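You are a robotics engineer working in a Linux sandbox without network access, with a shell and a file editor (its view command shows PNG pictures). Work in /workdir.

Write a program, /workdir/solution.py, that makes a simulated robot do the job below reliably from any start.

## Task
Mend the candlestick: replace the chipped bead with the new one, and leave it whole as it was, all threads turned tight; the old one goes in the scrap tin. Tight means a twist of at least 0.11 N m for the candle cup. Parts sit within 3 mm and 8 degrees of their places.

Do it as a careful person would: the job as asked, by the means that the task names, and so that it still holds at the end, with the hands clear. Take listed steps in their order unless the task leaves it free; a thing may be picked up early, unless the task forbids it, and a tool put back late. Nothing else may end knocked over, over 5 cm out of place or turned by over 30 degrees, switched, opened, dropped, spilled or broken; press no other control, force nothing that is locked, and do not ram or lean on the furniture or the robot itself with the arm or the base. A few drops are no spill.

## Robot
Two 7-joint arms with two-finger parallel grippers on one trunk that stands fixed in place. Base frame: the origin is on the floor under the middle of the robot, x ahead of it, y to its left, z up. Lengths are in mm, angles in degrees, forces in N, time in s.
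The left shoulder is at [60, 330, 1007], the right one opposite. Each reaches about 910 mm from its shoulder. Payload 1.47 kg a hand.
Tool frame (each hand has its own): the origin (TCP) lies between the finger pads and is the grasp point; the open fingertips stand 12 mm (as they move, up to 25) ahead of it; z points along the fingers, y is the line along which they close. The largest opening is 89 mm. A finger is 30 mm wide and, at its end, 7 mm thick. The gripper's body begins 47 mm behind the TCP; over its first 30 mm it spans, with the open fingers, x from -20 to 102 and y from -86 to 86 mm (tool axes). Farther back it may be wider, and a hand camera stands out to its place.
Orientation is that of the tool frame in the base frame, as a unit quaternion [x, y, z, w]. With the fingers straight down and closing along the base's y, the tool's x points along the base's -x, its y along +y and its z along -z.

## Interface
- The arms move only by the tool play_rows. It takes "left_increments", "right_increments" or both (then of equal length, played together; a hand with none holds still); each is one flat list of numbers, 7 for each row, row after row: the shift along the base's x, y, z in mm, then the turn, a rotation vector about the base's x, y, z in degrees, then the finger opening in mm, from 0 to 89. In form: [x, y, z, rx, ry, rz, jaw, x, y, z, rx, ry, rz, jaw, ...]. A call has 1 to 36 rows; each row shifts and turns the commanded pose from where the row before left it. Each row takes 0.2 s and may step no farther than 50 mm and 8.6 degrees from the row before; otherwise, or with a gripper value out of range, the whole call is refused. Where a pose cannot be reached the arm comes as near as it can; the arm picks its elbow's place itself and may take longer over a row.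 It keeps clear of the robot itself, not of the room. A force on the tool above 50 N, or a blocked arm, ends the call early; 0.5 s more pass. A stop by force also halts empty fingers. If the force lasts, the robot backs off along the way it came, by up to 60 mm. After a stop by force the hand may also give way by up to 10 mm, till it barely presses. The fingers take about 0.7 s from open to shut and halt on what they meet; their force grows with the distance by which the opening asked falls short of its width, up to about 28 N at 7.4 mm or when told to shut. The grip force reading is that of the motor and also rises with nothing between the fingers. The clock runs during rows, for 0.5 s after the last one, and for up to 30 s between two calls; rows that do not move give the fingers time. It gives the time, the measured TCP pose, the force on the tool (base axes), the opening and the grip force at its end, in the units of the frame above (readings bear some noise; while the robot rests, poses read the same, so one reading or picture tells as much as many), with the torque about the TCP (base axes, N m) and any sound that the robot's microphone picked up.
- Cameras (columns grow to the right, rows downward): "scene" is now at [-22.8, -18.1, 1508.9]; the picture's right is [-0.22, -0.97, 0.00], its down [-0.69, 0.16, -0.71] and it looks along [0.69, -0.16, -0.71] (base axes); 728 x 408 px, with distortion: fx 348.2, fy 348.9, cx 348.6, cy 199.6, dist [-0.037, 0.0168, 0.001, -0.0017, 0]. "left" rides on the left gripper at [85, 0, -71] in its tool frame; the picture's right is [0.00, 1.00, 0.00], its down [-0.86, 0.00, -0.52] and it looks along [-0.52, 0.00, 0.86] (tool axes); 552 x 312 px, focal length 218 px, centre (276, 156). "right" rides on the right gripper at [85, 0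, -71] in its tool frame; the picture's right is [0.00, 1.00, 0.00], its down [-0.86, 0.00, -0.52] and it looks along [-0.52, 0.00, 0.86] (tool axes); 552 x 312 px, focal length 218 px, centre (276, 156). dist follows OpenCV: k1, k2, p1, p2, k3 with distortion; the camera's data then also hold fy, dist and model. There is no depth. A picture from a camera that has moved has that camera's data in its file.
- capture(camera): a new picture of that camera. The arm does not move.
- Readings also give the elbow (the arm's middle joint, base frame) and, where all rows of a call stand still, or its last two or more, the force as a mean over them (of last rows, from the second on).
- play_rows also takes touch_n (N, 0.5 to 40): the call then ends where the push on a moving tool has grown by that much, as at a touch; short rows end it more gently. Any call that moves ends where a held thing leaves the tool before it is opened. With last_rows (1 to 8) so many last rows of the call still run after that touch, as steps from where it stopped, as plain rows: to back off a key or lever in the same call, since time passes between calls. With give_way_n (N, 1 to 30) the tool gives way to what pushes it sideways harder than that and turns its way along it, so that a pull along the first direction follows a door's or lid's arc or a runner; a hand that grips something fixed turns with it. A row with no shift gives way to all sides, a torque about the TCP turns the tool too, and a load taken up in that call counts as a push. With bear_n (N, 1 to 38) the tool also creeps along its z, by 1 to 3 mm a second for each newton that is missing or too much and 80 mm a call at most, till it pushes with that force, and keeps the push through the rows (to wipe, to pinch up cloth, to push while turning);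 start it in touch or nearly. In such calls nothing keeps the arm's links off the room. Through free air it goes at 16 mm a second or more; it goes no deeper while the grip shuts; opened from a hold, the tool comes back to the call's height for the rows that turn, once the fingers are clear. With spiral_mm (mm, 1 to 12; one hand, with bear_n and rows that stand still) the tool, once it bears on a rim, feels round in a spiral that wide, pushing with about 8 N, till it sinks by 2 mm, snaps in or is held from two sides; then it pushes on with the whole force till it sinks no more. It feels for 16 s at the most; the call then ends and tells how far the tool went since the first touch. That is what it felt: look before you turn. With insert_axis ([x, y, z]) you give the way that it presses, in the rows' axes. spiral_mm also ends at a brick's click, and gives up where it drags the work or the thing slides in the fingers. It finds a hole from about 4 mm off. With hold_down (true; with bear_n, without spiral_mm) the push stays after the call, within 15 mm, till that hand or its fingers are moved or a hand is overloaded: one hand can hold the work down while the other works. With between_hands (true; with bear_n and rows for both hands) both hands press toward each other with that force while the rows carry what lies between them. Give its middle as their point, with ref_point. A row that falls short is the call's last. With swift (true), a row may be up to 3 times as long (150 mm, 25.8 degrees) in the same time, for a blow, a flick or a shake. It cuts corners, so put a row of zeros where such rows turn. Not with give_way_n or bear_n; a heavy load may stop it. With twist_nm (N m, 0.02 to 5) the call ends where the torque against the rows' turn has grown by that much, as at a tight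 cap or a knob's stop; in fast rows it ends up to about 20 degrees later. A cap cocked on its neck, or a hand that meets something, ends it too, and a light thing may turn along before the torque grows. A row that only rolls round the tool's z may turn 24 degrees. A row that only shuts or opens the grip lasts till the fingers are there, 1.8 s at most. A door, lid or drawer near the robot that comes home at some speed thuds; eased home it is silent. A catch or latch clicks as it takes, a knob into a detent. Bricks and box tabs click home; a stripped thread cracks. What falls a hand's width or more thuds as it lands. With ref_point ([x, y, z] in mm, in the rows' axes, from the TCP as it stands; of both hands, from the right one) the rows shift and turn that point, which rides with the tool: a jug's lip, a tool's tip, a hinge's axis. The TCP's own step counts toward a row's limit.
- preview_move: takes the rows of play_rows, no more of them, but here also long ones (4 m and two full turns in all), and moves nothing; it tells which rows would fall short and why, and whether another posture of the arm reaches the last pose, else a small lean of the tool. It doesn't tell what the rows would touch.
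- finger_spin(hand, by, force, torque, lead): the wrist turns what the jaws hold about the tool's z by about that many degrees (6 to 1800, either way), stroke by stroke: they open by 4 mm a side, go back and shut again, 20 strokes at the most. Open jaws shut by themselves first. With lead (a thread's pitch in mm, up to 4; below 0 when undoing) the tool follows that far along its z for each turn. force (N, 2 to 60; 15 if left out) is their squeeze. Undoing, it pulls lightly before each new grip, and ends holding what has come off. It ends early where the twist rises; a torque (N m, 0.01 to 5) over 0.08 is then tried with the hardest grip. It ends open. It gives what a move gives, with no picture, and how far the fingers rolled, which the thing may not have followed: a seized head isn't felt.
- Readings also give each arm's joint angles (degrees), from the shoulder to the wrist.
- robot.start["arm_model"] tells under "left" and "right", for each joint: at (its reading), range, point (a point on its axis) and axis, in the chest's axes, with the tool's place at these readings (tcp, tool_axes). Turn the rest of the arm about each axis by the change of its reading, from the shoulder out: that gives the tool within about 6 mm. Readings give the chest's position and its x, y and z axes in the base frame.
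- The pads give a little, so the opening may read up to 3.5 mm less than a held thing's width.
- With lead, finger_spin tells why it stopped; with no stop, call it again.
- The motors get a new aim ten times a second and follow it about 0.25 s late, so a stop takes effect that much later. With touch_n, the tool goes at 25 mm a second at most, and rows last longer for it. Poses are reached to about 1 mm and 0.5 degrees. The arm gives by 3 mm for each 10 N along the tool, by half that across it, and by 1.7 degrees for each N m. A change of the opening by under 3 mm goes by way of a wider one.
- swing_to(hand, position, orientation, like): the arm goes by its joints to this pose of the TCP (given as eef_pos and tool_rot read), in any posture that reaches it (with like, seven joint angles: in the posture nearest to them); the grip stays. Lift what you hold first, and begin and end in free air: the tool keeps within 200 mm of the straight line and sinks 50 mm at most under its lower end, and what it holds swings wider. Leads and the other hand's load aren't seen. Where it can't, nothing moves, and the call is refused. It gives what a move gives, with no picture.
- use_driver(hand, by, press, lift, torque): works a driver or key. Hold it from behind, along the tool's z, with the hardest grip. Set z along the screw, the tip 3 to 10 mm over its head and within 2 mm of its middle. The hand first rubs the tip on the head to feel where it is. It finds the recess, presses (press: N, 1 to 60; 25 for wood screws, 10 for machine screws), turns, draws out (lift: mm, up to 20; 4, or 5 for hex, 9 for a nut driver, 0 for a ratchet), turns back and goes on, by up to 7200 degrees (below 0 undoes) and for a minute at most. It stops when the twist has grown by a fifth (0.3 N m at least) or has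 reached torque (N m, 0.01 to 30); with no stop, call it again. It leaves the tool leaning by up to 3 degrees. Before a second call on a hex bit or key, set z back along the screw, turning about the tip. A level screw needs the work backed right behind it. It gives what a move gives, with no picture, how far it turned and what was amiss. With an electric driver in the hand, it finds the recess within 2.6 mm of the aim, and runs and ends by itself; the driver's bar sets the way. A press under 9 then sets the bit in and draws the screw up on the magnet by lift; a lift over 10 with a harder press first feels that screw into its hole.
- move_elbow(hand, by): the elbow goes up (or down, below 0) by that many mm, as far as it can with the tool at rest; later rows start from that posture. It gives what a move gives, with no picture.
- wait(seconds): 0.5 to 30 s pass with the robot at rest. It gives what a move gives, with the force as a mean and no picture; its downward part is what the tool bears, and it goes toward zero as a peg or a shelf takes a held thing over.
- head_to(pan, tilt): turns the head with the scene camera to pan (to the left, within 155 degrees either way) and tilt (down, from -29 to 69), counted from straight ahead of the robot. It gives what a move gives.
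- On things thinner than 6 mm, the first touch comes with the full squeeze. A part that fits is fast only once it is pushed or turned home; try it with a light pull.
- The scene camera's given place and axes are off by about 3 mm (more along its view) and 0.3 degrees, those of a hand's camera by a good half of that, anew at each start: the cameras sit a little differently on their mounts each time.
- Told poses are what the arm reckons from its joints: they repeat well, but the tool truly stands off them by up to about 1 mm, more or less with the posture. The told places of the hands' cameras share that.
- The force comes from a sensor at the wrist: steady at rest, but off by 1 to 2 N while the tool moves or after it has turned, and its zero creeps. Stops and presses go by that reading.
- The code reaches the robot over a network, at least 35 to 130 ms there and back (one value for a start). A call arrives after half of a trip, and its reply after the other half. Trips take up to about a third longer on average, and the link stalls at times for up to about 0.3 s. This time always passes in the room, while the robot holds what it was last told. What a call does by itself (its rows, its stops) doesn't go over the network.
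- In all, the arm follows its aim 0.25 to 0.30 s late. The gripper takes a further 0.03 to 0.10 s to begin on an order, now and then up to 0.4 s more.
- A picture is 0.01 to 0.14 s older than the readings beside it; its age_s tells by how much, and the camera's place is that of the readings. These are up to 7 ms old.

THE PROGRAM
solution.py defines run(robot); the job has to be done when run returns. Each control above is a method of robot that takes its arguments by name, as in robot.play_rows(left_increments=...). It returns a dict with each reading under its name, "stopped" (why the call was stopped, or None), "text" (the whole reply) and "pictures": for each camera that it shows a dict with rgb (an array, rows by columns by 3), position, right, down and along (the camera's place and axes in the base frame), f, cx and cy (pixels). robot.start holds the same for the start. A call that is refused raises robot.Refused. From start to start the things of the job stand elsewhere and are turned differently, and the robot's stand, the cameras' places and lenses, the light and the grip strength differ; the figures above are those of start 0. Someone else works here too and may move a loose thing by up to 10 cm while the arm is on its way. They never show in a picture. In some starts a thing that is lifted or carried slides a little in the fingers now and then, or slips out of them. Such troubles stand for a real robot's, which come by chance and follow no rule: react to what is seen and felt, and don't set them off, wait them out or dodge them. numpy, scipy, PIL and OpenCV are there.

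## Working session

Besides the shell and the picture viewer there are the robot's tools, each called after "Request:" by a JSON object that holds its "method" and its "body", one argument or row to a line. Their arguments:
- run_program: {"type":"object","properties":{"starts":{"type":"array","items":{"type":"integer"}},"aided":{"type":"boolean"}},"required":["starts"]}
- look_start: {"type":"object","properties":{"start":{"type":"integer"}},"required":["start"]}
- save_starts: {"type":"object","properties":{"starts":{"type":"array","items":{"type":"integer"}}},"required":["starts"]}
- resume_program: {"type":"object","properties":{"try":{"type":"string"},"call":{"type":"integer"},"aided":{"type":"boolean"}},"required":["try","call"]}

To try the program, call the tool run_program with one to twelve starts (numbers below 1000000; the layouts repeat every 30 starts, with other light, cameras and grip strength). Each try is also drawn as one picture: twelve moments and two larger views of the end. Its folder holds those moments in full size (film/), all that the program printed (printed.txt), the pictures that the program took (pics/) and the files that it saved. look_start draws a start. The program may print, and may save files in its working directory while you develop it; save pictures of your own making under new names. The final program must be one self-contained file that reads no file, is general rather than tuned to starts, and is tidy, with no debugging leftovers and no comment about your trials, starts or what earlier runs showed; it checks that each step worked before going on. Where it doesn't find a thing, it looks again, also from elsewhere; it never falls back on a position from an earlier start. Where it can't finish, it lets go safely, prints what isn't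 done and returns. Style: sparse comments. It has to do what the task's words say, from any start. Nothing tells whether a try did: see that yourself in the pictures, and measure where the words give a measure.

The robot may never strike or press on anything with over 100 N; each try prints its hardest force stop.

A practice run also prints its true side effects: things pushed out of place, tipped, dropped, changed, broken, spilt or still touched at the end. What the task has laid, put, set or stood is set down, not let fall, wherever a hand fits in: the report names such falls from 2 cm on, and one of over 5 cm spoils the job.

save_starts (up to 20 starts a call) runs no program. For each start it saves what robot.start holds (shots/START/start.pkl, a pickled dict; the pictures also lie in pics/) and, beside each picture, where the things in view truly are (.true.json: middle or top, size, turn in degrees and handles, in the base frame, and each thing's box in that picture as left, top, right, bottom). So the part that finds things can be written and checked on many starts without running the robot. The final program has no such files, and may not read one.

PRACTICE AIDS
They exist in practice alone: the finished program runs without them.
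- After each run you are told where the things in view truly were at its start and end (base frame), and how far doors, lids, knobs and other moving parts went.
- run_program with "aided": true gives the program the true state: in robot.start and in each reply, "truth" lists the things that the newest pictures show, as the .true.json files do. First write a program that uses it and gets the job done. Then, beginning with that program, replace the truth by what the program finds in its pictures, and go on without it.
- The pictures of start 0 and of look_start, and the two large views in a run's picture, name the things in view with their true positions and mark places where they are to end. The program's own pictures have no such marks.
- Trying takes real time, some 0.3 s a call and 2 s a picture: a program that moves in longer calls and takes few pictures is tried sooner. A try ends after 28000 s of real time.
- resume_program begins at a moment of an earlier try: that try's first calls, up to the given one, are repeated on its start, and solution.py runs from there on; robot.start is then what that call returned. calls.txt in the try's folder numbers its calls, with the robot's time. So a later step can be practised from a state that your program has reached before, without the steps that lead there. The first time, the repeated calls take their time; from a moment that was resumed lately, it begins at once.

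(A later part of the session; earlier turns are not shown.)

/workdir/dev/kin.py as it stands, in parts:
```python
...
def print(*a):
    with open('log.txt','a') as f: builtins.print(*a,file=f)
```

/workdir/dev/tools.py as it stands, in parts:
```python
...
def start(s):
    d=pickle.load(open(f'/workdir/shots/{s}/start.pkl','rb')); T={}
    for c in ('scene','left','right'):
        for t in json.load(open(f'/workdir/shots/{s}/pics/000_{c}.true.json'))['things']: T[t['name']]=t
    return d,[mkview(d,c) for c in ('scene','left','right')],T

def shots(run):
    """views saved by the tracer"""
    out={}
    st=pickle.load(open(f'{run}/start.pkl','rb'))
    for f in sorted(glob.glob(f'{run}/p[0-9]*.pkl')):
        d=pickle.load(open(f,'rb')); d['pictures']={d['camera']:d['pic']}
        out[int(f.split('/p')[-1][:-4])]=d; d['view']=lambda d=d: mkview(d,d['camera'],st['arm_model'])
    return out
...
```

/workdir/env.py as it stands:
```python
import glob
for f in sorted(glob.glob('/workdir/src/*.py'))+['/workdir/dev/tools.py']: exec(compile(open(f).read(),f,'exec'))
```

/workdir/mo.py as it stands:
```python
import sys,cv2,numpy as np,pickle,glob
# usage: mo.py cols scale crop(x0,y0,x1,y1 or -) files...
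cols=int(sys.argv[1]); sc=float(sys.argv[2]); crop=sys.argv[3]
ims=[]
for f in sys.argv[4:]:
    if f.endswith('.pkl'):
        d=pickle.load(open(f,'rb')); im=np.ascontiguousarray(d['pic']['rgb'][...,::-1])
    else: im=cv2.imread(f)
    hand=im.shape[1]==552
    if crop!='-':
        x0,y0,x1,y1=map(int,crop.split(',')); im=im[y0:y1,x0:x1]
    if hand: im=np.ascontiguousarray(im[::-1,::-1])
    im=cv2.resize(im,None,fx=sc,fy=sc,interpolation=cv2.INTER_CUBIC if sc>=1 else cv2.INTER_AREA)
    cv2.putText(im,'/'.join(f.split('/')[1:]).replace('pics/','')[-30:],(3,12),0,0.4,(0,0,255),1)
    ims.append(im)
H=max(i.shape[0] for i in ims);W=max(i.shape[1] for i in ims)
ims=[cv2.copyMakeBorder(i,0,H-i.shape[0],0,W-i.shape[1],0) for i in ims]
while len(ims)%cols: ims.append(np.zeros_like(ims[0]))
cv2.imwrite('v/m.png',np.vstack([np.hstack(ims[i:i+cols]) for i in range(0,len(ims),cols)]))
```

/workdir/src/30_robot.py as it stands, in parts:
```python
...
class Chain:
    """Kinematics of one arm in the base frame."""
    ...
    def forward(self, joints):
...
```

Request:
{"method": "run_program", "body": {
  "starts": [62,63,70,71,73,74,75,76],
  "aided": true
}}

```text
start 62: the program ran to its end; ended at 596 s after 319 calls; force stops 0; side effects: none; picture: runs/023_start62/film.png
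truly, at the start (base frame, mm): candlestick foot middle [657.0, 154.0, 839.0], turned -44.0 degrees; large blue bead middle [657.0, 154.0, 801.0], turned -44.0 degrees; large yellow bead middle [657.0, 154.0, 823.0], turned -44.0 degrees; large red bead middle [657.0, 154.0, 843.0], turned -44.0 degrees; large yellow bead middle [657.0, 154.0, 863.0], turned -44.0 degrees; new bead middle [656.0, 298.0, 775.0], turned -115.0 degrees; brass drip dish middle [657.0, 154.0, 907.0], turned -44.0 degrees; candle cup middle [657.0, 154.0, 929.0], turned -44.0 degrees; chipped bead middle [657.0, 154.0, 885.0], turned -44.0 degrees; stick scrap top [494.0, 197.0, 764.0], turned 84.0 degrees; scrap tin middle [494.0, 197.0, 774.0], turned 84.0 degrees; spare bead tray middle [483.0, 391.0, 766.0], turned -113.0 degrees; polished cabochon stone middle [675.0, -70.0, 765.0], turned -90.0 degrees; round medallion blank middle [670.0, -155.0, 762.0], turned -90.0 degrees; polished cabochon stone middle [700.0, -110.0, 765.0], turned -90.0 degrees
truly, at the end (base frame, mm): candlestick foot middle [659.0, 154.0, 839.0], turned -46.0 degrees; large blue bead middle [659.0, 154.0, 801.0], turned -46.0 degrees; large yellow bead middle [659.0, 154.0, 823.0], turned -46.0 degrees; large red bead middle [659.0, 154.0, 843.0], turned -47.0 degrees; large yellow bead middle [659.0, 154.0, 863.0], turned -47.0 degrees; new bead middle [659.0, 153.0, 885.0], turned -152.0 degrees; brass drip dish middle [659.0, 153.0, 907.0], turned -5.0 degrees; candle cup middle [659.0, 154.0, 929.0], turned 70.0 degrees; chipped bead middle [495.0, 192.0, 779.0], turned -32.0 degrees; stick scrap top [494.0, 197.0, 764.0], turned 84.0 degrees; spare bead tray middle [483.0, 391.0, 766.0], turned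 -113.0 degrees; scrap tin middle [494.0, 197.0, 774.0], turned 84.0 degrees; kitchen scale tare button middle [679.0, -375.0, 779.0], slid to -0.0 (shut 0.0, open 2.0); small flowered vase middle [699.0, 403.0, 789.0], turned -150.0 degrees; tape measure rewind button middle [752.0, 434.0, 802.0], slid to -0.0 (shut 0.0, open 1.0); small glue tube middle [707.0, 466.0, 771.0], turned -49.0 degrees
truly, parts that move: kitchen scale tare button slides from 0 (shut) to 2 (open) mm: -0 at the start, -0 to -0 on the way, -0 at the end; tape measure rewind button slides from 0 (shut) to 1 (open) mm: -0 at the start, -0 to -0 on the way, -0 at the end
(injected: candle cup row 7 of 22, t=121.2)
Setback: the candle cup slipped out of the fingers.
(injected: drip dish row 2 of 11, t=164.5)
Setback: the drip dish slipped out of the fingers.
(injected: candle cup row 0 of 7, t=284.0)
Setback: the candle cup slipped out of the fingers.

start 63: the program ran to its end; ended at 480 s after 267 calls; force stops 0; side effects: none; picture: runs/023_start63/film.png
truly, at the start (base frame, mm): candlestick foot middle [638.0, 80.0, 839.0], turned -83.0 degrees; large blue bead middle [638.0, 80.0, 801.0], turned -83.0 degrees; large yellow bead middle [638.0, 80.0, 823.0], turned -83.0 degrees; large red bead middle [638.0, 80.0, 843.0], turned -83.0 degrees; large yellow bead middle [638.0, 80.0, 863.0], turned -83.0 degrees; new bead middle [632.0, 205.0, 775.0], turned 72.0 degrees; brass drip dish middle [638.0, 80.0, 907.0], turned -83.0 degrees; candle cup middle [638.0, 80.0, 929.0], turned -83.0 degrees; chipped bead middle [638.0, 80.0, 885.0], turned -83.0 degrees; stick scrap top [552.0, -68.0, 764.0], turned -96.0 degrees; spare bead tray middle [515.0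, 317.0, 766.0], turned -80.0 degrees; scrap tin middle [552.0, -68.0, 774.0], turned -96.0 degrees
truly, at the end (base frame, mm): candlestick foot middle [637.0, 81.0, 839.0], turned -85.0 degrees; large blue bead middle [637.0, 81.0, 801.0], turned -85.0 degrees; large yellow bead middle [637.0, 81.0, 823.0], turned -85.0 degrees; large red bead middle [637.0, 81.0, 843.0], turned -85.0 degrees; large yellow bead middle [637.0, 81.0, 863.0], turned -86.0 degrees; new bead middle [638.0, 81.0, 885.0], turned -9.0 degrees; brass drip dish middle [638.0, 81.0, 907.0], turned -86.0 degrees; candle cup middle [637.0, 81.0, 929.0], turned 119.0 degrees; chipped bead middle [560.0, -68.0, 779.0], turned -66.0 degrees; stick scrap top [552.0, -68.0, 764.0], turned -96.0 degrees; spare bead tray middle [515.0, 317.0, 766.0], turned -80.0 degrees; candlestick leaflet middle [561.0, 629.0, 893.0], turned -93.0 degrees; small flowered vase middle [749.0, 353.0, 789.0], turned -150.0 degrees; kitchen scale tare button middle [729.0, -425.0, 779.0], slid to -0.0 (shut 0.0, open 2.0)
truly, parts that move: kitchen scale tare button slides from 0 (shut) to 2 (open) mm: -0 at the start, -0 to -0 on the way, -0 at the end; tape measure rewind button slides from 0 (shut) to 1 (open) mm: -0 at the start, -0 to -0 on the way, -0 at the end
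(injected: new bead row 9 of 16, t=198.4)
Setback: the new bead slipped out of the fingers.
(injected: new bead row 3 of 7, t=237.0)
Setback: the new bead slipped out of the fingers.
(injected: new bead row 2 of 7, t=271.9)
Setback: the new bead slipped out of the fingers.

start 70: the program ran to its end; ended at 656 s after 353 calls; force stops 0; side effects: stick chipped was dropped, not set down; stick dish was dropped, not set down; picture: runs/023_start70/film.png
truly, at the start (base frame, mm): candlestick foot middle [634.0, 90.0, 839.0], turned -39.0 degrees; large blue bead middle [634.0, 90.0, 801.0], turned -39.0 degrees; large yellow bead middle [634.0, 90.0, 823.0], turned -39.0 degrees; large red bead middle [634.0, 90.0, 843.0], turned -39.0 degrees; large yellow bead middle [634.0, 90.0, 863.0], turned -39.0 degrees; new bead middle [633.0, 212.0, 781.0], turned 62.0 degrees; brass drip dish middle [634.0, 90.0, 907.0], turned -39.0 degrees; candle cup middle [634.0, 90.0, 929.0], turned -39.0 degrees; chipped bead middle [634.0, 90.0, 885.0], turned -39.0 degrees; stick scrap top [620.0, -89.0, 764.0], turned -101.0 degrees; spare bead tray middle [648.0, 242.0, 766.0], turned -99.0 degrees
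truly, at the end (base frame, mm): candlestick foot middle [633.0, 91.0, 839.0], turned -38.0 degrees; large blue bead middle [633.0, 91.0, 801.0], turned -38.0 degrees; large yellow bead middle [633.0, 91.0, 823.0], turned -38.0 degrees; large red bead middle [633.0, 91.0, 843.0], turned -38.0 degrees; large yellow bead middle [633.0, 91.0, 863.0], turned -38.0 degrees; new bead middle [633.0, 92.0, 885.0], turned -34.0 degrees; brass drip dish middle [749.0, 13.0, 767.0], turned 68.0 degrees; candle cup middle [747.0, 109.0, 774.0], turned 22.0 degrees; chipped bead middle [613.0, -79.0, 779.0], turned -26.0 degrees; stick scrap top [620.0, -89.0, 764.0], turned -101.0 degrees; spare bead tray middle [648.0, 244.0, 766.0], turned -98.0 degrees; candlestick leaflet middle [678.0, 569.0, 893.0], turned -87.0 degrees
truly, parts that move: tape measure rewind button slides from 0 (shut) to 1 (open) mm: -0 at the start, -0 to -0 on the way, -0 at the end
Setback: the drip dish slipped out of the fingers.
(injected: drip dish row 8 of 12, t=175.7)
Setback: the drip dish slipped out of the fingers.
(injected: chipped bead row 1 of 5, t=224.9)
Setback: the chipped bead slipped out of the fingers.
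Setback: the drip dish slipped out of the fingers.
Setback: something is in the way at the drip dish.
Setback: something is in the way at the drip dish.
Setback: something is in the way at the drip dish.
Setback: something is in the way at the drip dish.
Setback: something is in the way at the drip dish.
Setback: something is in the way at the drip dish.
(injected: drip dish row 3 of 5, t=439.0)
Setback: the drip dish slipped out of the fingers.
Setback: the drip dish does not slide down the rod.
Setback: the drip dish does not slide down the rod.
Setback: the drip dish does not slide down the rod.
Setback: the drip dish does not slide down the rod.
Not done: the drip dish is not on the rod; the candle cup is not on the rod; the candle cup is not screwed tight.

start 71: the program ran to its end; ended at 630 s after 335 calls; force stops 0; side effects: stick chipped was dropped, not set down; picture: runs/023_start71/film.png
truly, at the start (base frame, mm): candlestick foot middle [504.0, 95.0, 839.0], turned -117.0 degrees; large blue bead middle [504.0, 95.0, 801.0], turned -117.0 degrees; large yellow bead middle [504.0, 95.0, 823.0], turned -117.0 degrees; large red bead middle [504.0, 95.0, 843.0], turned -117.0 degrees; large yellow bead middle [504.0, 95.0, 863.0], turned -117.0 degrees; new bead middle [590.0, 241.0, 775.0], turned -108.0 degrees; brass drip dish middle [504.0, 95.0, 907.0], turned -117.0 degrees; candle cup middle [504.0, 95.0, 929.0], turned -117.0 degrees; chipped bead middle [504.0, 95.0, 885.0], turned -117.0 degrees; stick scrap top [486.0, -122.0, 764.0], turned -100.0 degrees; scrap tin middle [486.0, -122.0, 774.0], turned -100.0 degrees; spare bead tray middle [470.0, 266.0, 766.0], turned -87.0 degrees
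truly, at the end (base frame, mm): candlestick foot middle [503.0, 96.0, 839.0], turned -116.0 degrees; large blue bead middle [503.0, 96.0, 801.0], turned -116.0 degrees; large yellow bead middle [503.0, 96.0, 823.0], turned -116.0 degrees; large red bead middle [503.0, 96.0, 843.0], turned -116.0 degrees; large yellow bead middle [503.0, 96.0, 863.0], turned -116.0 degrees; new bead middle [504.0, 96.0, 885.0], turned -121.0 degrees; brass drip dish middle [503.0, 97.0, 907.0], turned -137.0 degrees; candle cup middle [503.0, 96.0, 929.0], turned 50.0 degrees; chipped bead middle [489.0, -113.0, 779.0], turned -91.0 degrees; stick scrap top [486.0, -122.0, 764.0], turned -100.0 degrees; spare bead tray middle [470.0, 266.0, 766.0], turned -87.0 degrees; candlestick leaflet middle [520.0, 580.0, 893.0], turned -90.0 degrees; small flowered vase middle [699.0, 303.0, 789.0], turned -150.0 degrees; kitchen scale tare button middle [679.0, -475.0, 779.0], slid to -0.0 (shut 0.0, open 2.0); glue tube cap middle [695.0, 335.0, 770.0], turned -48.0 degrees; tape measure rewind button middle [752.0, 334.0, 802.0], slid to -0.0 (shut 0.0, open 1.0)
truly, parts that move: tape measure rewind button slides from 0 (shut) to 1 (open) mm: -0 at the start, -0 to -0 on the way, -0 at the end; kitchen scale tare button slides from 0 (shut) to 2 (open) mm: -0 at the start, -0 to -0 on the way, -0 at the end; packing drawer slides from 0 (shut) to 320 (open) mm: 0 at the start, 0 to 0 on the way, 0 at the end
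(injected: candle cup row 1 of 19, t=122.0)
Setback: the candle cup slipped out of the fingers.
(injected: chipped bead row 0 of 5, t=195.0)
Setback: the chipped bead slipped out of the fingers.
Setback: the drip dish slipped out of the fingers.
(injected: drip dish row 2 of 5, t=321.5)
Setback: the drip dish slipped out of the fingers.

start 73: the program ran to its end; ended at 709 s after 385 calls; force stops 0; side effects: none; picture: runs/023_start73/film.png
truly, at the start (base frame, mm): candlestick foot middle [545.0, 15.0, 839.0], turned -92.0 degrees; large blue bead middle [545.0, 15.0, 801.0], turned -92.0 degrees; large yellow bead middle [545.0, 15.0, 823.0], turned -92.0 degrees; large red bead middle [545.0, 15.0, 843.0], turned -92.0 degrees; large yellow bead middle [545.0, 15.0, 863.0], turned -92.0 degrees; new bead middle [603.0, 108.0, 775.0], turned 91.0 degrees; brass drip dish middle [545.0, 15.0, 907.0], turned -92.0 degrees; candle cup middle [545.0, 15.0, 929.0], turned -92.0 degrees; chipped bead middle [545.0, 15.0, 885.0], turned -92.0 degrees; stick scrap top [559.0, -137.0, 764.0], turned -89.0 degrees; scrap tin middle [559.0, -137.0, 774.0], turned -89.0 degrees; spare bead tray middle [522.0, 277.0, 766.0], turned -71.0 degrees; round medallion blank middle [720.0, -255.0, 762.0], turned -90.0 degrees; polished cabochon stone middle [725.0, -170.0, 765.0], turned -90.0 degrees
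truly, at the end (base frame, mm): candlestick foot middle [544.0, 15.0, 839.0], turned -92.0 degrees; large blue bead middle [544.0, 15.0, 801.0], turned -93.0 degrees; large yellow bead middle [544.0, 15.0, 823.0], turned -93.0 degrees; large red bead middle [544.0, 15.0, 843.0], turned -93.0 degrees; large yellow bead middle [544.0, 15.0, 863.0], turned -93.0 degrees; new bead middle [544.0, 14.0, 885.0], turned -3.0 degrees; brass drip dish middle [543.0, 15.0, 907.0], turned 11.0 degrees; candle cup middle [544.0, 15.0, 929.0], turned -76.0 degrees; chipped bead middle [559.0, -139.0, 779.0], turned -66.0 degrees; stick scrap top [559.0, -137.0, 764.0], turned -89.0 degrees; spare bead tray middle [522.0, 277.0, 766.0], turned -71.0 degrees; candlestick leaflet middle [569.0, 601.0, 893.0], turned -89.0 degrees; scrap tin middle [559.0, -137.0, 774.0], turned -89.0 degrees; small flowered vase middle [749.0, 303.0, 789.0], turned -150.0 degrees; round medallion blank middle [720.0, -255.0, 762.0], turned -90.0 degrees
truly, parts that move: packing drawer slides from 0 (shut) to 320 (open) mm: 0 at the start, 0 to 0 on the way, 0 at the end; tape measure rewind button slides from 0 (shut) to 1 (open) mm: -0 at the start, -0 to -0 on the way, -0 at the end; kitchen scale tare button slides from 0 (shut) to 2 (open) mm: -0 at the start, -0 to -0 on the way, -0 at the end
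(injected: drip dish row 3 of 6, t=147.9)
Setback: the drip dish slipped out of the fingers.
(injected: drip dish row 1 of 7, t=262.1)
Setback: the drip dish slipped out of the fingers.
(injected: drip dish row 1 of 9, t=307.5)
Setback: the drip dish slipped out of the fingers.
Setback: the drip dish slipped out of the fingers.
Setback: the candle cup is not where it was.
Setback: the left hand did not get to its aim.
Setback: the left hand did not get to its aim.

start 74: the program ran to its end; ended at 674 s after 386 calls; force stops 4, the hardest at 50 N; side effects: pendant tipped; silver bangle was pushed out of place; pendant was pushed out of place; round pliers was pushed out of place; spinner was pushed out of place; pendant was pushed out of place; picture: runs/023_start74/film.png
truly, at the start (base frame, mm): candlestick foot middle [522.0, 86.0, 839.0], turned -57.0 degrees; large blue bead middle [522.0, 86.0, 801.0], turned -57.0 degrees; large yellow bead middle [522.0, 86.0, 823.0], turned -57.0 degrees; large red bead middle [522.0, 86.0, 843.0], turned -57.0 degrees; large yellow bead middle [522.0, 86.0, 863.0], turned -57.0 degrees; new bead middle [685.0, 87.0, 775.0], turned 60.0 degrees; brass drip dish middle [522.0, 86.0, 907.0], turned -57.0 degrees; candle cup middle [522.0, 86.0, 929.0], turned -57.0 degrees; chipped bead middle [522.0, 86.0, 885.0], turned -57.0 degrees; stick scrap top [541.0, -80.0, 764.0], turned -84.0 degrees; scrap tin middle [541.0, -80.0, 774.0], turned -84.0 degrees
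truly, at the end (base frame, mm): candlestick foot middle [523.0, 87.0, 839.0], turned -57.0 degrees; large blue bead middle [522.0, 87.0, 801.0], turned -57.0 degrees; large yellow bead middle [522.0, 87.0, 823.0], turned -57.0 degrees; large red bead middle [522.0, 87.0, 843.0], turned -57.0 degrees; large yellow bead middle [522.0, 87.0, 863.0], turned -57.0 degrees; new bead middle [685.0, 87.0, 775.0], turned 60.0 degrees; brass drip dish middle [554.0, 115.0, 780.0], turned -37.0 degrees; candle cup middle [657.0, 246.0, 779.0], turned 149.0 degrees; chipped bead middle [522.0, 87.0, 885.0], turned -57.0 degrees; stick scrap top [541.0, -80.0, 764.0], turned -84.0 degrees; spare bead tray middle [560.0, 331.0, 766.0], turned -103.0 degrees; kitchen scale tare button middle [729.0, -425.0, 779.0], slid to -0.0 (shut 0.0, open 2.0); scrap tin middle [541.0, -80.0, 774.0], turned -84.0 degrees; small flowered vase middle [765.0, 336.0, 789.0], turned -163.0 degrees
truly, parts that move: tape measure rewind button slides from 0 (shut) to 1 (open) mm: -0 at the start, -0 to -0 on the way, -0 at the end; kitchen scale tare button slides from 0 (shut) to 2 (open) mm: -0 at the start, -0 to -0 on the way, -0 at the end; tool drawer slides from 0 (shut) to 320 (open) mm: 0 at the start, 0 to 0 on the way, 0 at the end; round nose pliers handle turns from 0 (shut) to 13 (open) degrees: -0 at the start, -0 to -0 on the way, -0 at the end
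(injected: candle cup row 5 of 19, t=118.2)
Setback: the candle cup slipped out of the fingers.
(injected: drip dish row 2 of 9, t=162.8)
Setback: the drip dish slipped out of the fingers.
Setback: the drip dish is not in sight.
Setback: the left hand did not get to its aim.
Setback: the left hand did not get to its aim.
Setback: the left hand did not get to its aim.
Setback: the drip dish is not in sight.
Setback: the left hand did not get to its aim.
Setback: the left hand did not get to its aim.
Setback: the left hand did not get to its aim.
Setback: the left hand did not get to its aim.
Setback: the left hand did not get to its aim.
Setback: the drip dish is not in sight.
Setback: the left hand did not get to its aim.
Setback: the drip dish is not in sight.
Not done: the chipped bead is not in the scrap tin; the new bead is not on the rod; the drip dish is not on the rod; the candle cup is not on the rod; the candle cup is not screwed tight.

start 75: the program ran to its end; ended at 506 s after 266 calls; force stops 0; side effects: none; picture: runs/023_start75/film.png
truly, at the start (base frame, mm): candlestick foot middle [599.0, 88.0, 839.0], turned -90.0 degrees; large blue bead middle [599.0, 88.0, 801.0], turned -90.0 degrees; large yellow bead middle [599.0, 88.0, 823.0], turned -90.0 degrees; large red bead middle [599.0, 88.0, 843.0], turned -90.0 degrees; large yellow bead middle [599.0, 88.0, 863.0], turned -90.0 degrees; new bead middle [680.0, 260.0, 775.0], turned -118.0 degrees; brass drip dish middle [599.0, 88.0, 907.0], turned -90.0 degrees; candle cup middle [599.0, 88.0, 929.0], turned -90.0 degrees; chipped bead middle [599.0, 88.0, 885.0], turned -90.0 degrees; stick scrap top [804.0, 66.0, 764.0], turned -85.0 degrees
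truly, at the end (base frame, mm): candlestick foot middle [599.0, 88.0, 839.0], turned -89.0 degrees; large blue bead middle [599.0, 88.0, 801.0], turned -89.0 degrees; large yellow bead middle [599.0, 88.0, 823.0], turned -89.0 degrees; large red bead middle [599.0, 88.0, 843.0], turned -89.0 degrees; large yellow bead middle [599.0, 88.0, 863.0], turned -89.0 degrees; new bead middle [680.0, 260.0, 775.0], turned -118.0 degrees; brass drip dish middle [701.0, 176.0, 767.0], turned -155.0 degrees; candle cup middle [633.0, -11.0, 779.0], turned 2.0 degrees; chipped bead middle [603.0, 86.0, 926.0], turned -100.0 degrees; stick scrap top [804.0, 66.0, 764.0], turned -85.0 degrees; spare bead tray middle [573.0, 298.0, 766.0], turned -81.0 degrees; candlestick leaflet middle [617.0, 631.0, 893.0], turned -85.0 degrees
truly, parts that move: tape measure rewind button slides from 0 (shut) to 1 (open) mm: -0 at the start, -0 to -0 on the way, -0 at the end; tape measure pull tab slides from 0 (shut) to 1500 (open) mm: 0 at the start, 0 to 0 on the way, 0 at the end
(injected: candle cup row 17 of 21, t=118.6)
Setback: the candle cup slipped out of the fingers.
(injected: chipped bead row 0 of 6, t=191.9)
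Setback: the chipped bead slipped out of the fingers.
Setback: the left hand did not get to its aim.
Setback: the left hand did not get to its aim.
Setback: the left hand did not get to its aim.
Setback: the left hand did not get to its aim.
Setback: the left hand did not get to its aim.
Setback: the left hand did not get to its aim.
Setback: the left hand did not get to its aim.
Setback: the left hand did not get to its aim.
Setback: the left hand did not get to its aim.
Setback: the left hand did not get to its aim.
Setback: the left hand did not get to its aim.
Setback: the left hand did not get to its aim.
Setback: the left hand did not get to its aim.
Not done: the chipped bead is not in the scrap tin; the new bead is not on the rod; the drip dish is not on the rod; the candle cup is not on the rod; the candle cup is not screwed tight.

start 76: the program ran to its end; ended at 558 s after 310 calls; force stops 0; side effects: stick chipped was dropped, not set down; picture: runs/023_start76/film.png
truly, at the start (base frame, mm): candlestick foot middle [672.0, 202.0, 839.0], turned -85.0 degrees; large blue bead middle [672.0, 202.0, 801.0], turned -85.0 degrees; large yellow bead middle [672.0, 202.0, 823.0], turned -85.0 degrees; large red bead middle [672.0, 202.0, 843.0], turned -85.0 degrees; large yellow bead middle [672.0, 202.0, 863.0], turned -85.0 degrees; new bead middle [635.0, 103.0, 775.0], turned 173.0 degrees; brass drip dish middle [672.0, 202.0, 907.0], turned -85.0 degrees; candle cup middle [672.0, 202.0, 929.0], turned -85.0 degrees; chipped bead middle [672.0, 202.0, 885.0], turned -85.0 degrees; stick scrap top [667.0, -14.0, 764.0], turned -103.0 degrees; scrap tin middle [667.0, -14.0, 774.0], turned -103.0 degrees
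truly, at the end (base frame, mm): candlestick foot middle [671.0, 201.0, 839.0], turned -85.0 degrees; large blue bead middle [671.0, 201.0, 801.0], turned -85.0 degrees; large yellow bead middle [671.0, 201.0, 823.0], turned -85.0 degrees; large red bead middle [671.0, 201.0, 843.0], turned -86.0 degrees; large yellow bead middle [671.0, 201.0, 863.0], turned -86.0 degrees; new bead middle [672.0, 201.0, 885.0], turned -47.0 degrees; brass drip dish middle [672.0, 201.0, 907.0], turned 148.0 degrees; candle cup middle [671.0, 201.0, 929.0], turned 98.0 degrees; chipped bead middle [657.0, -7.0, 779.0], turned -93.0 degrees; stick scrap top [667.0, -14.0, 764.0], turned -103.0 degrees; spare bead tray middle [657.0, 353.0, 766.0], turned -67.0 degrees
truly, parts that move: tape measure rewind button slides from 0 (shut) to 1 (open) mm: -0 at the start, -0 to -0 on the way, -0 at the end
(injected: chipped bead row 1 of 5, t=176.1)
Setback: the chipped bead slipped out of the fingers.
(injected: drip dish row 1 of 7, t=255.3)
Setback: the drip dish slipped out of the fingers.
(injected: drip dish row 0 of 7, t=292.1)
Setback: the drip dish slipped out of the fingers.
Setback: the drip dish slipped out of the fingers.
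Setback: the drip dish slipped out of the fingers.
```

```bash
cd /workdir && grep -n "^> examine\|^< examine\|^< choose_grasp\|stopped\|out of reach\|^> seek\|< sightings" runs/023_start74/log.txt | awk -F: '$1>190' | cut -c1-250 | head -30
```

```text
192:> seek drip dish
208:< sightings [[530.4 309.8 767.5] [892.4 -13.9 767.5] [509.5 609.3 767.5] [ 935.3 -209.2  767.5]] cpu 0.2
209:> examine drip dish [530.4 309.8 767.5]
211:< choose_grasp [left Pose([530.4 309.8 843.5] 270 0)] cpu 0.2
216:< choose_grasp [left Pose([530.4 309.8 843.5] 135 0)] cpu 0.2
227:< examine False cpu 1.0
237:< sightings [[530.4 309.8 767.5] [892.4 -13.9 767.5] [900.6 239.5 767.5] [501.9 556.3 767.5] [536.8 565.8 767.5]] cpu 0.2
238:> examine drip dish [892.4 -13.9 767.5]
240:< choose_grasp [left None] cpu 0.1
241:< examine False cpu 0.1
245:< sightings [[530.4 309.8 767.5] [892.4 -13.9 767.5] [900.6 239.5 767.5] [534.9 565.4 767.5] [501.9 556.3 767.5]] cpu 0.2
246:> examine drip dish [900.6 239.5 767.5]
248:< choose_grasp [left None] cpu 0.1
249:< examine False cpu 0.1
253:< sightings [[530.4 309.8 767.5] [892.4 -13.9 767.5] [900.6 239.5 767.5] [501.9 556.3 767.5] [534.6 565.2 767.5]] cpu 0.3
254:> examine drip dish [501.9 556.3 767.5]
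256:< choose_grasp [left Pose([501.9 556.3 843.5] 30 0)] cpu 0.2
261:< choose_grasp [left Pose([501.9 556.3 843.5] 330 0)] cpu 0.1
272:< examine False cpu 0.9
276:< sightings [[501.9 556.3 767.5] [530.4 309.8 767.5] [509.5 609.3 767.5] [572.8 557.6 767.5] [892.4 -13.9 767.5]] cpu 0.2
277:> examine drip dish [509.5 609.3 767.5]
279:< choose_grasp [left Pose([503.2 611.  847.3] 165 -24)] cpu 0.2
285:< choose_grasp [left Pose([503.2 611.  847.3] 345 24)] cpu 0.1
296:< examine False cpu 0.8
300:< sightings [[501.9 556.3 767.5] [530.4 309.8 767.5] [509.5 609.3 767.5] [892.4 -13.9 767.5] [900.6 239.5 767.5]] cpu 0.2
301:> examine drip dish [571.  562.1 767.5]
303:< choose_grasp [left Pose([571.  562.1 843.5] 30 0)] cpu 0.2
309:< choose_grasp [left Pose([571.  562.1 843.5] 315 0)] cpu 0.2
320:< examine False cpu 0.9
323:> seek drip dish
```

```bash
cd /workdir && grep -n "travel RAISED" -B5 runs/023_start73/log.txt | cut -c1-300 | head -14; echo; grep -n "travel RAISED" -B6 runs/023_start75/log.txt | cut -c1-300 | head -16; echo;  grep -n "^> examine\|^< examine\|^< choose_grasp\|slip_on RAISED\|close_in RAISED\|^> seek" runs/023_start70/log.txt | awk -F: '$1>430' | cut -c1-120 | head -30
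```

```text
317-> choose_spot right drip dish 60.00 left 24
318-< choose_spot [109.53 Pose([671.4 -38.4 785.7] 75 60)] cpu 0.5
319-> travel right Pose([671.4 -38.4 987. ] 75 60) None
320-140 265.8 play_ r n13 d[ 0. 0. 195.9 -0. ] j0 -> [660.5 -34.3 986.7] [-90.2 32.1 0. ] F[-0.6 0.6 -0.1] T-0.05 w0.0 <dish 661 -32 767 -167 0>
321-141 266.6 play_ r n1 d[0. 0. 0. 0.] j0 -> [660.5 -34.2 986.7] [-90.2 32.1 0. ] F[-0.5 0.6 -0.1] T-0.04 w0.0
322:< travel RAISED Trouble('the drip dish slipped out of the fingers')
--
399-> reach_stick -0.03
400-> travel left Pose([543.9  15.2 987. ] -33 0) None
401-164 307.5 play_ l n7 d[-16.4 9.8 202.4 -0. ] j0 -> [645.6 -21.1 987.3] [30.3 0.1 -0.1] F[0.0 0.2 -0.7] T-0.01 w54.1 <dish 646 -22 971 -167 1>
402-165 311.1 play_ l n15 d[-101.7 36.3 -0.3 -63.3] j0 -> [543.6 15.1 986.4] [-32.8 -0.2 0.1] F[-0.1 0.0 -0.3] T0.0 w0.0 !heard: thud JUMP(646 -22 971 -167 1) <dish 629 -17 767 -164 0>
403-166 311.9 play_ l n1 d[0. 0. 0. 0.] j0 -> [543.6 15.1 986.4] [-32.8 -0.2 0.1] F[-0.2 0.1 -0.3] T0.0 w0.0
404:< travel RAISED Trouble('the drip dish slipped out of the fingers')
--

109-> choose_spot left candle cup -0.13 left 0
110-< choose_spot [1.65 Pose([650.  -37.5 795. ] 330 -0)] cpu 0.7
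111-> travel left Pose([638.2 -30.2 987. ] 330 -0) None
112-60 118.6 play_ l n2 d[0. 0. 20.7 -0. ] j0 -> [599.0 88.1 986.7] [125.9 -0.2 -0.2] F[-0.2 -0.1 -0.6] T0.0 w26.8 <cup 599 88 973 149 0>
113-61 124.7 play_ l n27 d[ 39.2 -118.3 0.3 -155.9] j0 -> [639.0 -29.0 987.0] [-30. 0.5 0.4] F[0.0 -0.1 0.4] T0.01 w0.0 !heard: thud JUMP(599 88 973 149 0) <cup 633 -11 779 2 0>
114-62 125.5 play_ l n1 d[0. 0. 0. 0.] j0 -> [638.9 -29.0 987.0] [-30. 0.5 0.4] F[0.0 -0.3 0.3] T0.01 w0.0
115:< travel RAISED Trouble('the candle cup slipped out of the fingers')
--
207-95 190.4 play_ l n16 d[0. 0. 63.4 0. ] j0 touch=7 give_=1 -> [598.9 88.5 963.2] [-24. -0.2 0. ] F[0.0 0.1 -0.6] T0.01 w39.1 <old 599 88 950 -89 1>
208-> scrap
209-> travel left Pose([798.6  72.1 987. ] 366 24) None
210-96 191.9 play_ l n2 d[0. 0. 23.8 -0. ] j0 -> [598.8 88.3 986.8] [-24. -0.2 0. ] F[-0.2 0.0 -0.8] T0.01 w39.1 <old 599 88 973 -89 1>
211-97 194.9 play_ l n12 d[199.8 -16.2 0.2 30. ] j0 -> [798.5 72.3 986.4] [ 6. -23.8 0. ] F[-0.3 0.2 -0.3] T-0.01 w0.0 <old 603 86 926 -100 24>
212-98 195.8 play_ l n1 d[0. 0. 0. 0.] j0 -> [798.5 72.3 986.4] [ 6. -23.8 0. ] F[-0.3 0.0 -0.2] T0.0 w0.0
213:< travel RAISED Trouble('the chipped bead slipped out of the fingers')
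--

432:< choose_grasp [left Pose([727.1 202.6 786.9] 75 -32)] cpu 0.2
454:< close_in RAISED Trouble('something is in the way at the drip dish')
461:< choose_grasp [left Pose([720.6 203.9 787.8] 120 -32)] cpu 0.2
482:< close_in RAISED Trouble('something is in the way at the drip dish')
489:< choose_grasp [left Pose([725.7 203.5 787.8] 75 -32)] cpu 0.2
510:< close_in RAISED Trouble('something is in the way at the drip dish')
517:< choose_grasp [left Pose([720.2 203.7 787.8] 120 -32)] cpu 0.1
538:< close_in RAISED Trouble('something is in the way at the drip dish')
545:< choose_grasp [left Pose([725.  204.3 787.8] 75 -32)] cpu 0.1
566:< close_in RAISED Trouble('something is in the way at the drip dish')
573:< choose_grasp [left Pose([721.  202.2 787.8] 120 -32)] cpu 0.2
594:< close_in RAISED Trouble('something is in the way at the drip dish')
601:< choose_grasp [left Pose([719.4 197.2 785.6] 345 12)] cpu 0.2
648:> seek drip dish
666:> examine drip dish [749.9  23.9 767.5]
668:< choose_grasp [left Pose([747.   25.5 845.6] 330 12)] cpu 0.1
673:< choose_grasp [left Pose([748.2  30.1 847.3] 105 -24)] cpu 0.1
684:< examine True cpu 1.1
688:< choose_grasp [left Pose([749.7  26.9 777.1] 330 12)] cpu 0.1
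734:< slip_on RAISED Trouble('the drip dish does not slide down the rod')
757:< choose_grasp [left Pose([747.9  13.7 785.6] 330 12)] cpu 0.1
803:< slip_on RAISED Trouble('the drip dish does not slide down the rod')
826:< choose_grasp [left Pose([747.8  13.6 785.6] 330 12)] cpu 0.1
872:< slip_on RAISED Trouble('the drip dish does not slide down the rod')
895:< choose_grasp [left Pose([748.1  13.5 785.6] 330 12)] cpu 0.1
941:< slip_on RAISED Trouble('the drip dish does not slide down the rod')
```

```bash
cd /workdir && grep -n "travel RAISED.*get to" -B4 runs/023_start73/log.txt | cut -c1-290 | head -6; echo; grep -n "travel RAISED.*get to" -B5 runs/023_start75/log.txt | cut -c1-330 | head -13; echo; grep -n "travel RAISED.*get to" -B6 runs/023_start74/log.txt | cut -c1-330 | head -16; echo; sed -n 405,431p runs/023_start70/log.txt | grep "captu\|fit 2\|examine\|sight" | cut -c1-140; sed -n 666,734p runs/023_start70/log.txt | grep "captu\|dish [0-9]" | cut -c1-200 | tail -12
```

```text
267-> examine chipped bead [875.  402.9 775. ]
268-> choose_grasp chipped bead left range(0, 360, 15) 60
269-< choose_grasp [left Pose([868.2 401.1 849.9] 15 36)] cpu 0.1
270-> travel left Pose([868.2 401.1 849.9] 15 36) 70
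271-119 235.0 play_ l n19 d[376.6 71.5 -286.7 105.1] j70 -> [868.2 401.9 898.4] [15.2 -36.2 -0.1] F[-0.1 0.3 -0.2] T-0.02 w70.5 !the left forearm leant on something up to 15 N stops so far: 1 stopped in row 19 (left hand): the arm was blocked (forearm on something outside); the commanded pose is now the measured one
272:< travel RAISED Trouble('the left hand did not get to its aim')
--
300-> choose_grasp chipped bead left [75 90 105 120 135] 60
301-< choose_grasp [left Pose([869.7 409.5 849.3] 315 45)] cpu 0.1
302-> travel left Pose([869.7 409.5 849.3] 315 45) 70
303-130 253.7 play_ l n5 d[ 0. 0. 125.2 -0. ] j70 -> [869.9 400.6 973.8] [15. -36. -0.] F[-0.2 0.3 -0.3] T-0.04 w70.5 !stops so far: 1
304-131 256.6 play_ l n13 d[ -0.2 8.9 -124.5 -60. ] j70 -> [863.5 409.6 931.4] [-45.4 -44.7 0.4] F[-0.1 0.5 0.0] T-0.02 w70.5 !the left forearm leant on something up to 30 N stops so far: 2 stopped in row 12 (left hand): the arm was blocked (forearm on something outside); the commanded pose is now the measured one
305:< travel RAISED Trouble('the left hand did not get to its aim')

409-> examine drip dish [690.8 553.7 767.5]
410-> choose_grasp drip dish left range(0, 360, 15) 60
411-< choose_grasp [left Pose([690.8 550.3 845.6] 270 -12)] cpu 0.2
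412-> travel left Pose([690.8 550.3 845.6] 270 -12) 70
413-160 304.4 play_ l n8 d[ 0. 0. 230.3 -0. ] j70 -> [610.8 558.2 1073.3] [-30.1 0.4 0. ] F[-0.3 -0.1 -0.4] T-0.02 w69.7
414-161 308.1 play_ l n16 d[ 80. -7.9 -227.7 -59.9] j70 -> [690.6 550.2 928.5] [-89.8 11.9 0.7] F[-1.7 -0.2 0.7] T0.03 w69.7 !stops so far: 1 the hardest at 50 N stopped in row 16 (left hand): the force on the tool passed its limit at 50 N (the readings are from after the stop); the commanded pose is now the measured one
415:< travel RAISED Trouble('the left hand did not get to its aim')
--
465-< sightings [[697.4 541.3 767.5] [725.8 552.2 767.5] [895.8 237.3 767.5] [528.8 290.8 767.5] [1015.4  461.9  767.5]] cpu 0.2
466-> examine drip dish [697.4 541.3 767.5]
467-> choose_grasp drip dish left range(0, 360, 15) 60
468-< choose_grasp [left Pose([697.4 538.  845.6] 270 -12)] cpu 0.1
469-> travel left Pose([697.4 538.  845.6] 270 -12) 70
470-181 343.4 play_ l n16 d[207.8 209.1 -290.6 0. ] j70 -> [699.6 537.3 858.9] [-89.8 12.3 2.5] F[-9.2 -3.9 16.8] T-0.27 w70.5 !stops so far: 1 the hardest at 50 N
471:< travel RAISED Trouble('the left hand did not get to its aim')
--

168 316.8 captu scene
> sightings drip dish [view view view view]
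< sightings [[734.9 201.4 767.5] [751.  108.  767.5] [696.1 194.7 767.5] [994.  -59.3 767.5] [592.9 525.  767.5]] cpu 0.1
> examine drip dish [734.9 201.4 767.5]
170 323.0 captu left
173 329.1 captu left
   fit 2 Fit([725.2 194.5 761.4] ax[ -0.2  -0.1 100. ] s0.89) 
   fit 2 Fit([724.9 194.5 766.2] ax[  -0.4   -0.2 -100. ] s0.90) 
< examine True cpu 0.9
255 477.1 captu left
257 480.0 captu left
258 482.3 play_ l n1 d[0. 0. 0. 0.] j0 -> [752.4 24.9 786.0] [-30.2 -12. 0. ] F[0.2 -0.4 0.0] T0.0 w55.6 !hardest press of base trunk or arm so far: 59 N stops so far: 10 <dish 754 24 768 63 180> HELD
> find_rod drip dish 0.03
259 485.3 play_ l n7 d[-16.4 7.2 201. -0. ] j0 -> [735.3 31.7 985.8] [-30.1 -11.9 -0. ] F[0.1 -0.3 -0.8] T0.01 w55.6 !hardest press of base trunk or arm so far: 59 N stops so far: 10 <dish 737 31 967 
260 487.6 play_ l n4 d[-102.1 61. 1.2 7.6] j0 -> [633.9 91.9 988.3] [-22.5 -0.1 0. ] F[0.1 -0.3 -0.1] T-0.01 w55.6 !hardest press of base trunk or arm so far: 59 N stops so far: 10 <dish 632 92 970 71
261 487.6 captu left
262 489.8 play_ l n5 d[-3.5 1.2 -26.4 -0. ] j0 -> [630.3 93.2 962.1] [-22.5 -12. -0.1] F[-0.1 -0.3 -1.0] T0.02 w55.6 !hardest press of base trunk or arm so far: 59 N stops so far: 10 <dish 632 92 944 
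263 494.0 play_ l n17 d[ 0. 0. -19.5 0. ] j0 touch=4 -> [630.7 93.1 942.9] [-22.5 -12. -0.1] F[0.2 0.0 -0.9] T-0.01 w55.6 !hardest press of base trunk or arm so far: 59 N stops so far: 10 <dish 632 92
264 495.3 play_ l n3 d[0. 0. -9. 0.] j0 touch=8 give_=1 -> [630.8 92.4 934.2] [-22.5 -12.1 -0.1] F[1.4 -0.9 -0.2] T0.0 w55.6 !hardest press of base trunk or arm so far: 59 N stops so far: 10 <dish 632
265 498.5 play_ l n12 d[ 0. 0. -17.3 0. ] j0 touch=5 -> [631.0 92.8 920.9] [-22.5 -12. -0.1] F[0.7 -0.4 0.2] T0.0 w55.6 !hardest press of base trunk or arm so far: 59 N stops so far: 10 TOUCH 12 <dish
266 499.8 play_ l n3 d[0. 0. -4. 0.] j0 touch=5 -> [630.9 92.8 920.9] [-22.5 -12.3 -0.1] F[1.8 -1.8 2.9] T0.0 w55.6 !hardest press of base trunk or arm so far: 59 N stops so far: 10 <dish 632 92 902 7
```

```bash
cd /workdir && for f in runs/0{16,18,20,21,22,23}_*/log.txt; do if grep -q "leant\|stops so far\|hardest press\|out of reach" $f; then echo "== $f"; grep -B2 "leant\|blocked\|out of reach" $f | grep -v "^--\|captu\|fit\|respot" | cut -c1-330 | head -3; fi; done; cat runs/0{16,18,20,21}_*/log.txt | grep -o '![^<]*' | sed 's/[0-9.]\+/N/g; s/HELD.*//; s/SLID.*//; s/JUMP.*//' | sort | uniq -c | sort -rn | head -20
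```

```text
== runs/018_start4/log.txt
> close_in right new bead Pose([576.  212.5 788.1] 0 12)
> travel right Pose([559.9 195.6 975. ] 0 12) 55
113 209.4 play_ r n10 d[89.7 340.7 0.7 -27.1] j55 -> [555.8 182.6 975.2] [ 1.3 -11.4 -0.1] F[-0.4 0.8 -0.5] T-0.02 w54.2 !right hand out of reach approached as far as the arm can: row 10 (row 10: the arm would meet the other arm; short by 15.0 mm and 1.0 degrees)
== runs/020_start23/log.txt
107 191.6 play_ r n1 d[1.4 1.5 0. 0. ] j55 -> [789.1 133.9 787.9] [14.7 -45.2 0.2] F[-0.7 -1.3 3.6] T0.04 w55.2 !right hand out of reach approached as far as the arm can: row 1 (row 1: the arm is stretched; short by 4.0 mm and 0.0 degrees)
== runs/022_start60/log.txt
> travel right Pose([679.4  51.5 975. ] 75 12) 55
> travel left Pose([ 490.2  331.5 1137. ] -90 0)
139 267.8 play_ l n3 d[-16.7 16. 72.1 -0. ] j52 -> [631.8 -214.4 1005.7] [-45. -24.2 -0.1] F[0.3 0.1 0.0] T-0.02 w51.6 !left hand out of reach approached as far as the arm can: row 2 (row 2: the arm is stretched; short by 20.0 mm and 0.0 degrees)
== runs/022_start70/log.txt
> reach_stick 120 55
> travel left Pose([633.7  91.5 975. ] 97 0) 55
215 387.2 play_ l n5 d[-30.2 9.7 130.2 -0. ] j42 -> [695.9 127.0 878.1] [15.1 11.8 0.1] F[0.1 -0.4 0.6] T-0.02 w42.0 !left hand out of reach approached as far as the arm can: row 2 (row 2: the arm is stretched; short by 17.0 mm and 0.0 degrees)
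== runs/023_start70/log.txt
179 338.4 play_ l n10 d[-0.6 1.3 -45.1 0. ] j71 touch=4 -> [735.5 204.7 825.1] [73.8 31.1 -2.5] F[0.2 -0.1 -0.1] T-0.02 w70.3 !the left forearm leant on something up to 38 N hardest press of base trunk or arm so far: 58 N stops so far: 1 stopped in row 8 (left hand): the arm was blocked (forearm on something outside); the comman
180 341.7 play_ l n25 d[ 0. 0. -37.3 0. ] j71 touch=3.0 -> [743.7 205.6 825.1] [72.8 30.5 -4.5] F[0.1 0.2 0.1] T0.0 w70.3 !the left forearm leant on something up to 34 N hardest press of base trunk or arm so far: 58 N stops so far: 2 stopped in row 13 (left hand): the arm was blocked (forearm on something outside); the commanded
181 345.1 play_ l n25 d[ 0. 0. -37.3 0. ] j71 touch=3.0 -> [751.7 206.3 823.7] [71.9 29.7 -6.5] F[0.3 0.2 -0.6] T-0.02 w70.3 !the left forearm leant on something up to 38 N hardest press of base trunk or arm so far: 58 N stops so far: 3 stopped in row 15 (left hand): the arm was blocked (forearm on something outside); the comman
== runs/023_start73/log.txt
> set_down left Pose([671.6  62.7 788.6] 285 56) 760.00 22
297 534.4 play_ l n5 d[ 0.3 0.6 -177. -0. ] j0 -> [670.4 59.7 902.9] [-74.9 -55.8 -0.6] F[-0.2 0.9 -0.3] T-0.05 w26.9 !the left forearm leant on something up to 26 N stops so far: 1 stopped in row 4 (left hand): the arm was blocked; the commanded pose is now the measured one <cup 674 42 894 -175 2>
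> set_down left Pose([671.6  62.7 788.6] 285 56) 760.00 22
== runs/023_start74/log.txt
== runs/023_start75/log.txt
< choose_grasp [left Pose([868.2 401.1 849.9] 15 36)] cpu 0.1
> travel left Pose([868.2 401.1 849.9] 15 36) 70
119 235.0 play_ l n19 d[376.6 71.5 -286.7 105.1] j70 -> [868.2 401.9 898.4] [15.2 -36.2 -0.1] F[-0.1 0.3 -0.2] T-0.02 w70.5 !the left forearm leant on something up to 15 N stops so far: 1 stopped in row 19 (left hand): the arm was blocked (forearm on something outside); the commanded pose is now the measured one
    664 !TOUCH N
    523 !TOUCH N 
     89 !stopped in row N (left hand): the torque grew by the amount asked; the commanded pose is now the measured one 
     19 !stopped in row N (right hand): the torque grew by the amount asked; the commanded pose is now the measured one 
     14 !right hand out of reach approached as far as the arm can: row N (row N: the arm would meet the other arm; short by N mm and N degrees)
      4 !stopped in row N (left hand): the held thing left the tool; the commanded pose is now the measured one 
      2 !stopped in row N (right hand): the held thing left the tool; the commanded pose is now the measured one 
      2 !stopped in row N (left hand): the torque grew by the amount asked; the commanded pose is now the measured one
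      1 !stopped in row N (right hand): the torque grew by the amount asked; the commanded pose is now the measured one
      1 !right hand out of reach approached as far as the arm can: row N (row N: the arm is stretched; short by N mm and N degrees)
      1 !heard: thud stopped in row N (right hand): the held thing left the tool; the commanded pose is now the measured one 
```

```bash
cd /workdir && cat > t5.py <<'E'
from env import *
for run,k in (('runs/023_start73',296),('runs/023_start70',178),('runs/023_start75',129)):
    D=shots(run); st=pickle.load(open(run+'/start.pkl','rb')); k=max(x for x in D if x<=k); d=D[k]
    c=Chain(st['arm_model']['left'],np.array(d['chest position']),d['chest axes'])
    P=c.forward(np.array(d['left_joint angles']))
    print(run,k,d['left_joint angles'],'tcp',P[0]); print(P[2][3:].round())
    T={t['name']:t for x in [st]+list(D.values()) for t in x.get('truth') or []}
    print({a:b for a,b in T['candlestick leaflet'].items() if a in('centre','size','yaw','tilt')})
print(st['arm_model']['left']['range'])
E
python t5.py; python mo.py 2 0.9 - runs/023_start73/film/$(ls runs/023_start73/film | sed -n 10p) runs/023_start70/film/$(ls runs/023_start70/film | sed -n 8p) runs/023_start75/film/$(ls runs/023_start75/film | sed -n 8p) runs/023_start74/film/$(ls runs/023_start74/film | sed -n 8p); ls runs/023_start73/film
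```

```text
runs/023_start73 296 [-46.8, 71.3, 86.3, 99.9, -37.8, 35.5, -42.9] tcp [671.44  61.84 986.96]
[[ 289.  497. 1098.]
 [ 560.  275. 1082.]
 [ 560.  275. 1082.]
 [ 639.  181. 1072.]]
{'centre': [569.0, 601.0, 893.0], 'size': [420.0, 193.0, 265.0], 'yaw': -89.0, 'tilt': 0}
runs/023_start70 178 [-2.4, 59.8, 6.5, 51.7, 26.1, 78.1, 68.5] tcp [727.42 202.74 833.42]
[[ 339.  336. 1109.]
 [ 687.  325. 1057.]
 [ 687.  325. 1057.]
 [ 748.  280.  960.]]
{'centre': [666.0, 559.0, 893.0], 'size': [420.0, 193.0, 265.0], 'yaw': -91.0, 'tilt': 0}
runs/023_start75 129 [18.1, 65.2, -39.0, 61.1, 43.8, 29.6, -7.7] tcp [869.8  401.17 850.33]
[[ 339.  273. 1093.]
 [ 673.  338. 1006.]
 [ 673.  338. 1006.]
 [ 785.  378.  971.]]
{'centre': [609.0, 618.0, 893.0], 'size': [420.0, 193.0, 265.0], 'yaw': -87.0, 'tilt': 0}
[[-175.0, 175.0], [-116.0, 118.0], [-175.0, 175.0], [-3.0, 181.0], [-175.0, 175.0], [-95.0, 178.0], [-175.0, 175.0]]
00_0s.png
01_40s.png
02_75s.png
03_114s.png
04_166s.png
05_224s.png
06_300s.png
07_383s.png
08_499s.png
09_562s.png
10_663s.png
11_709s.png
```

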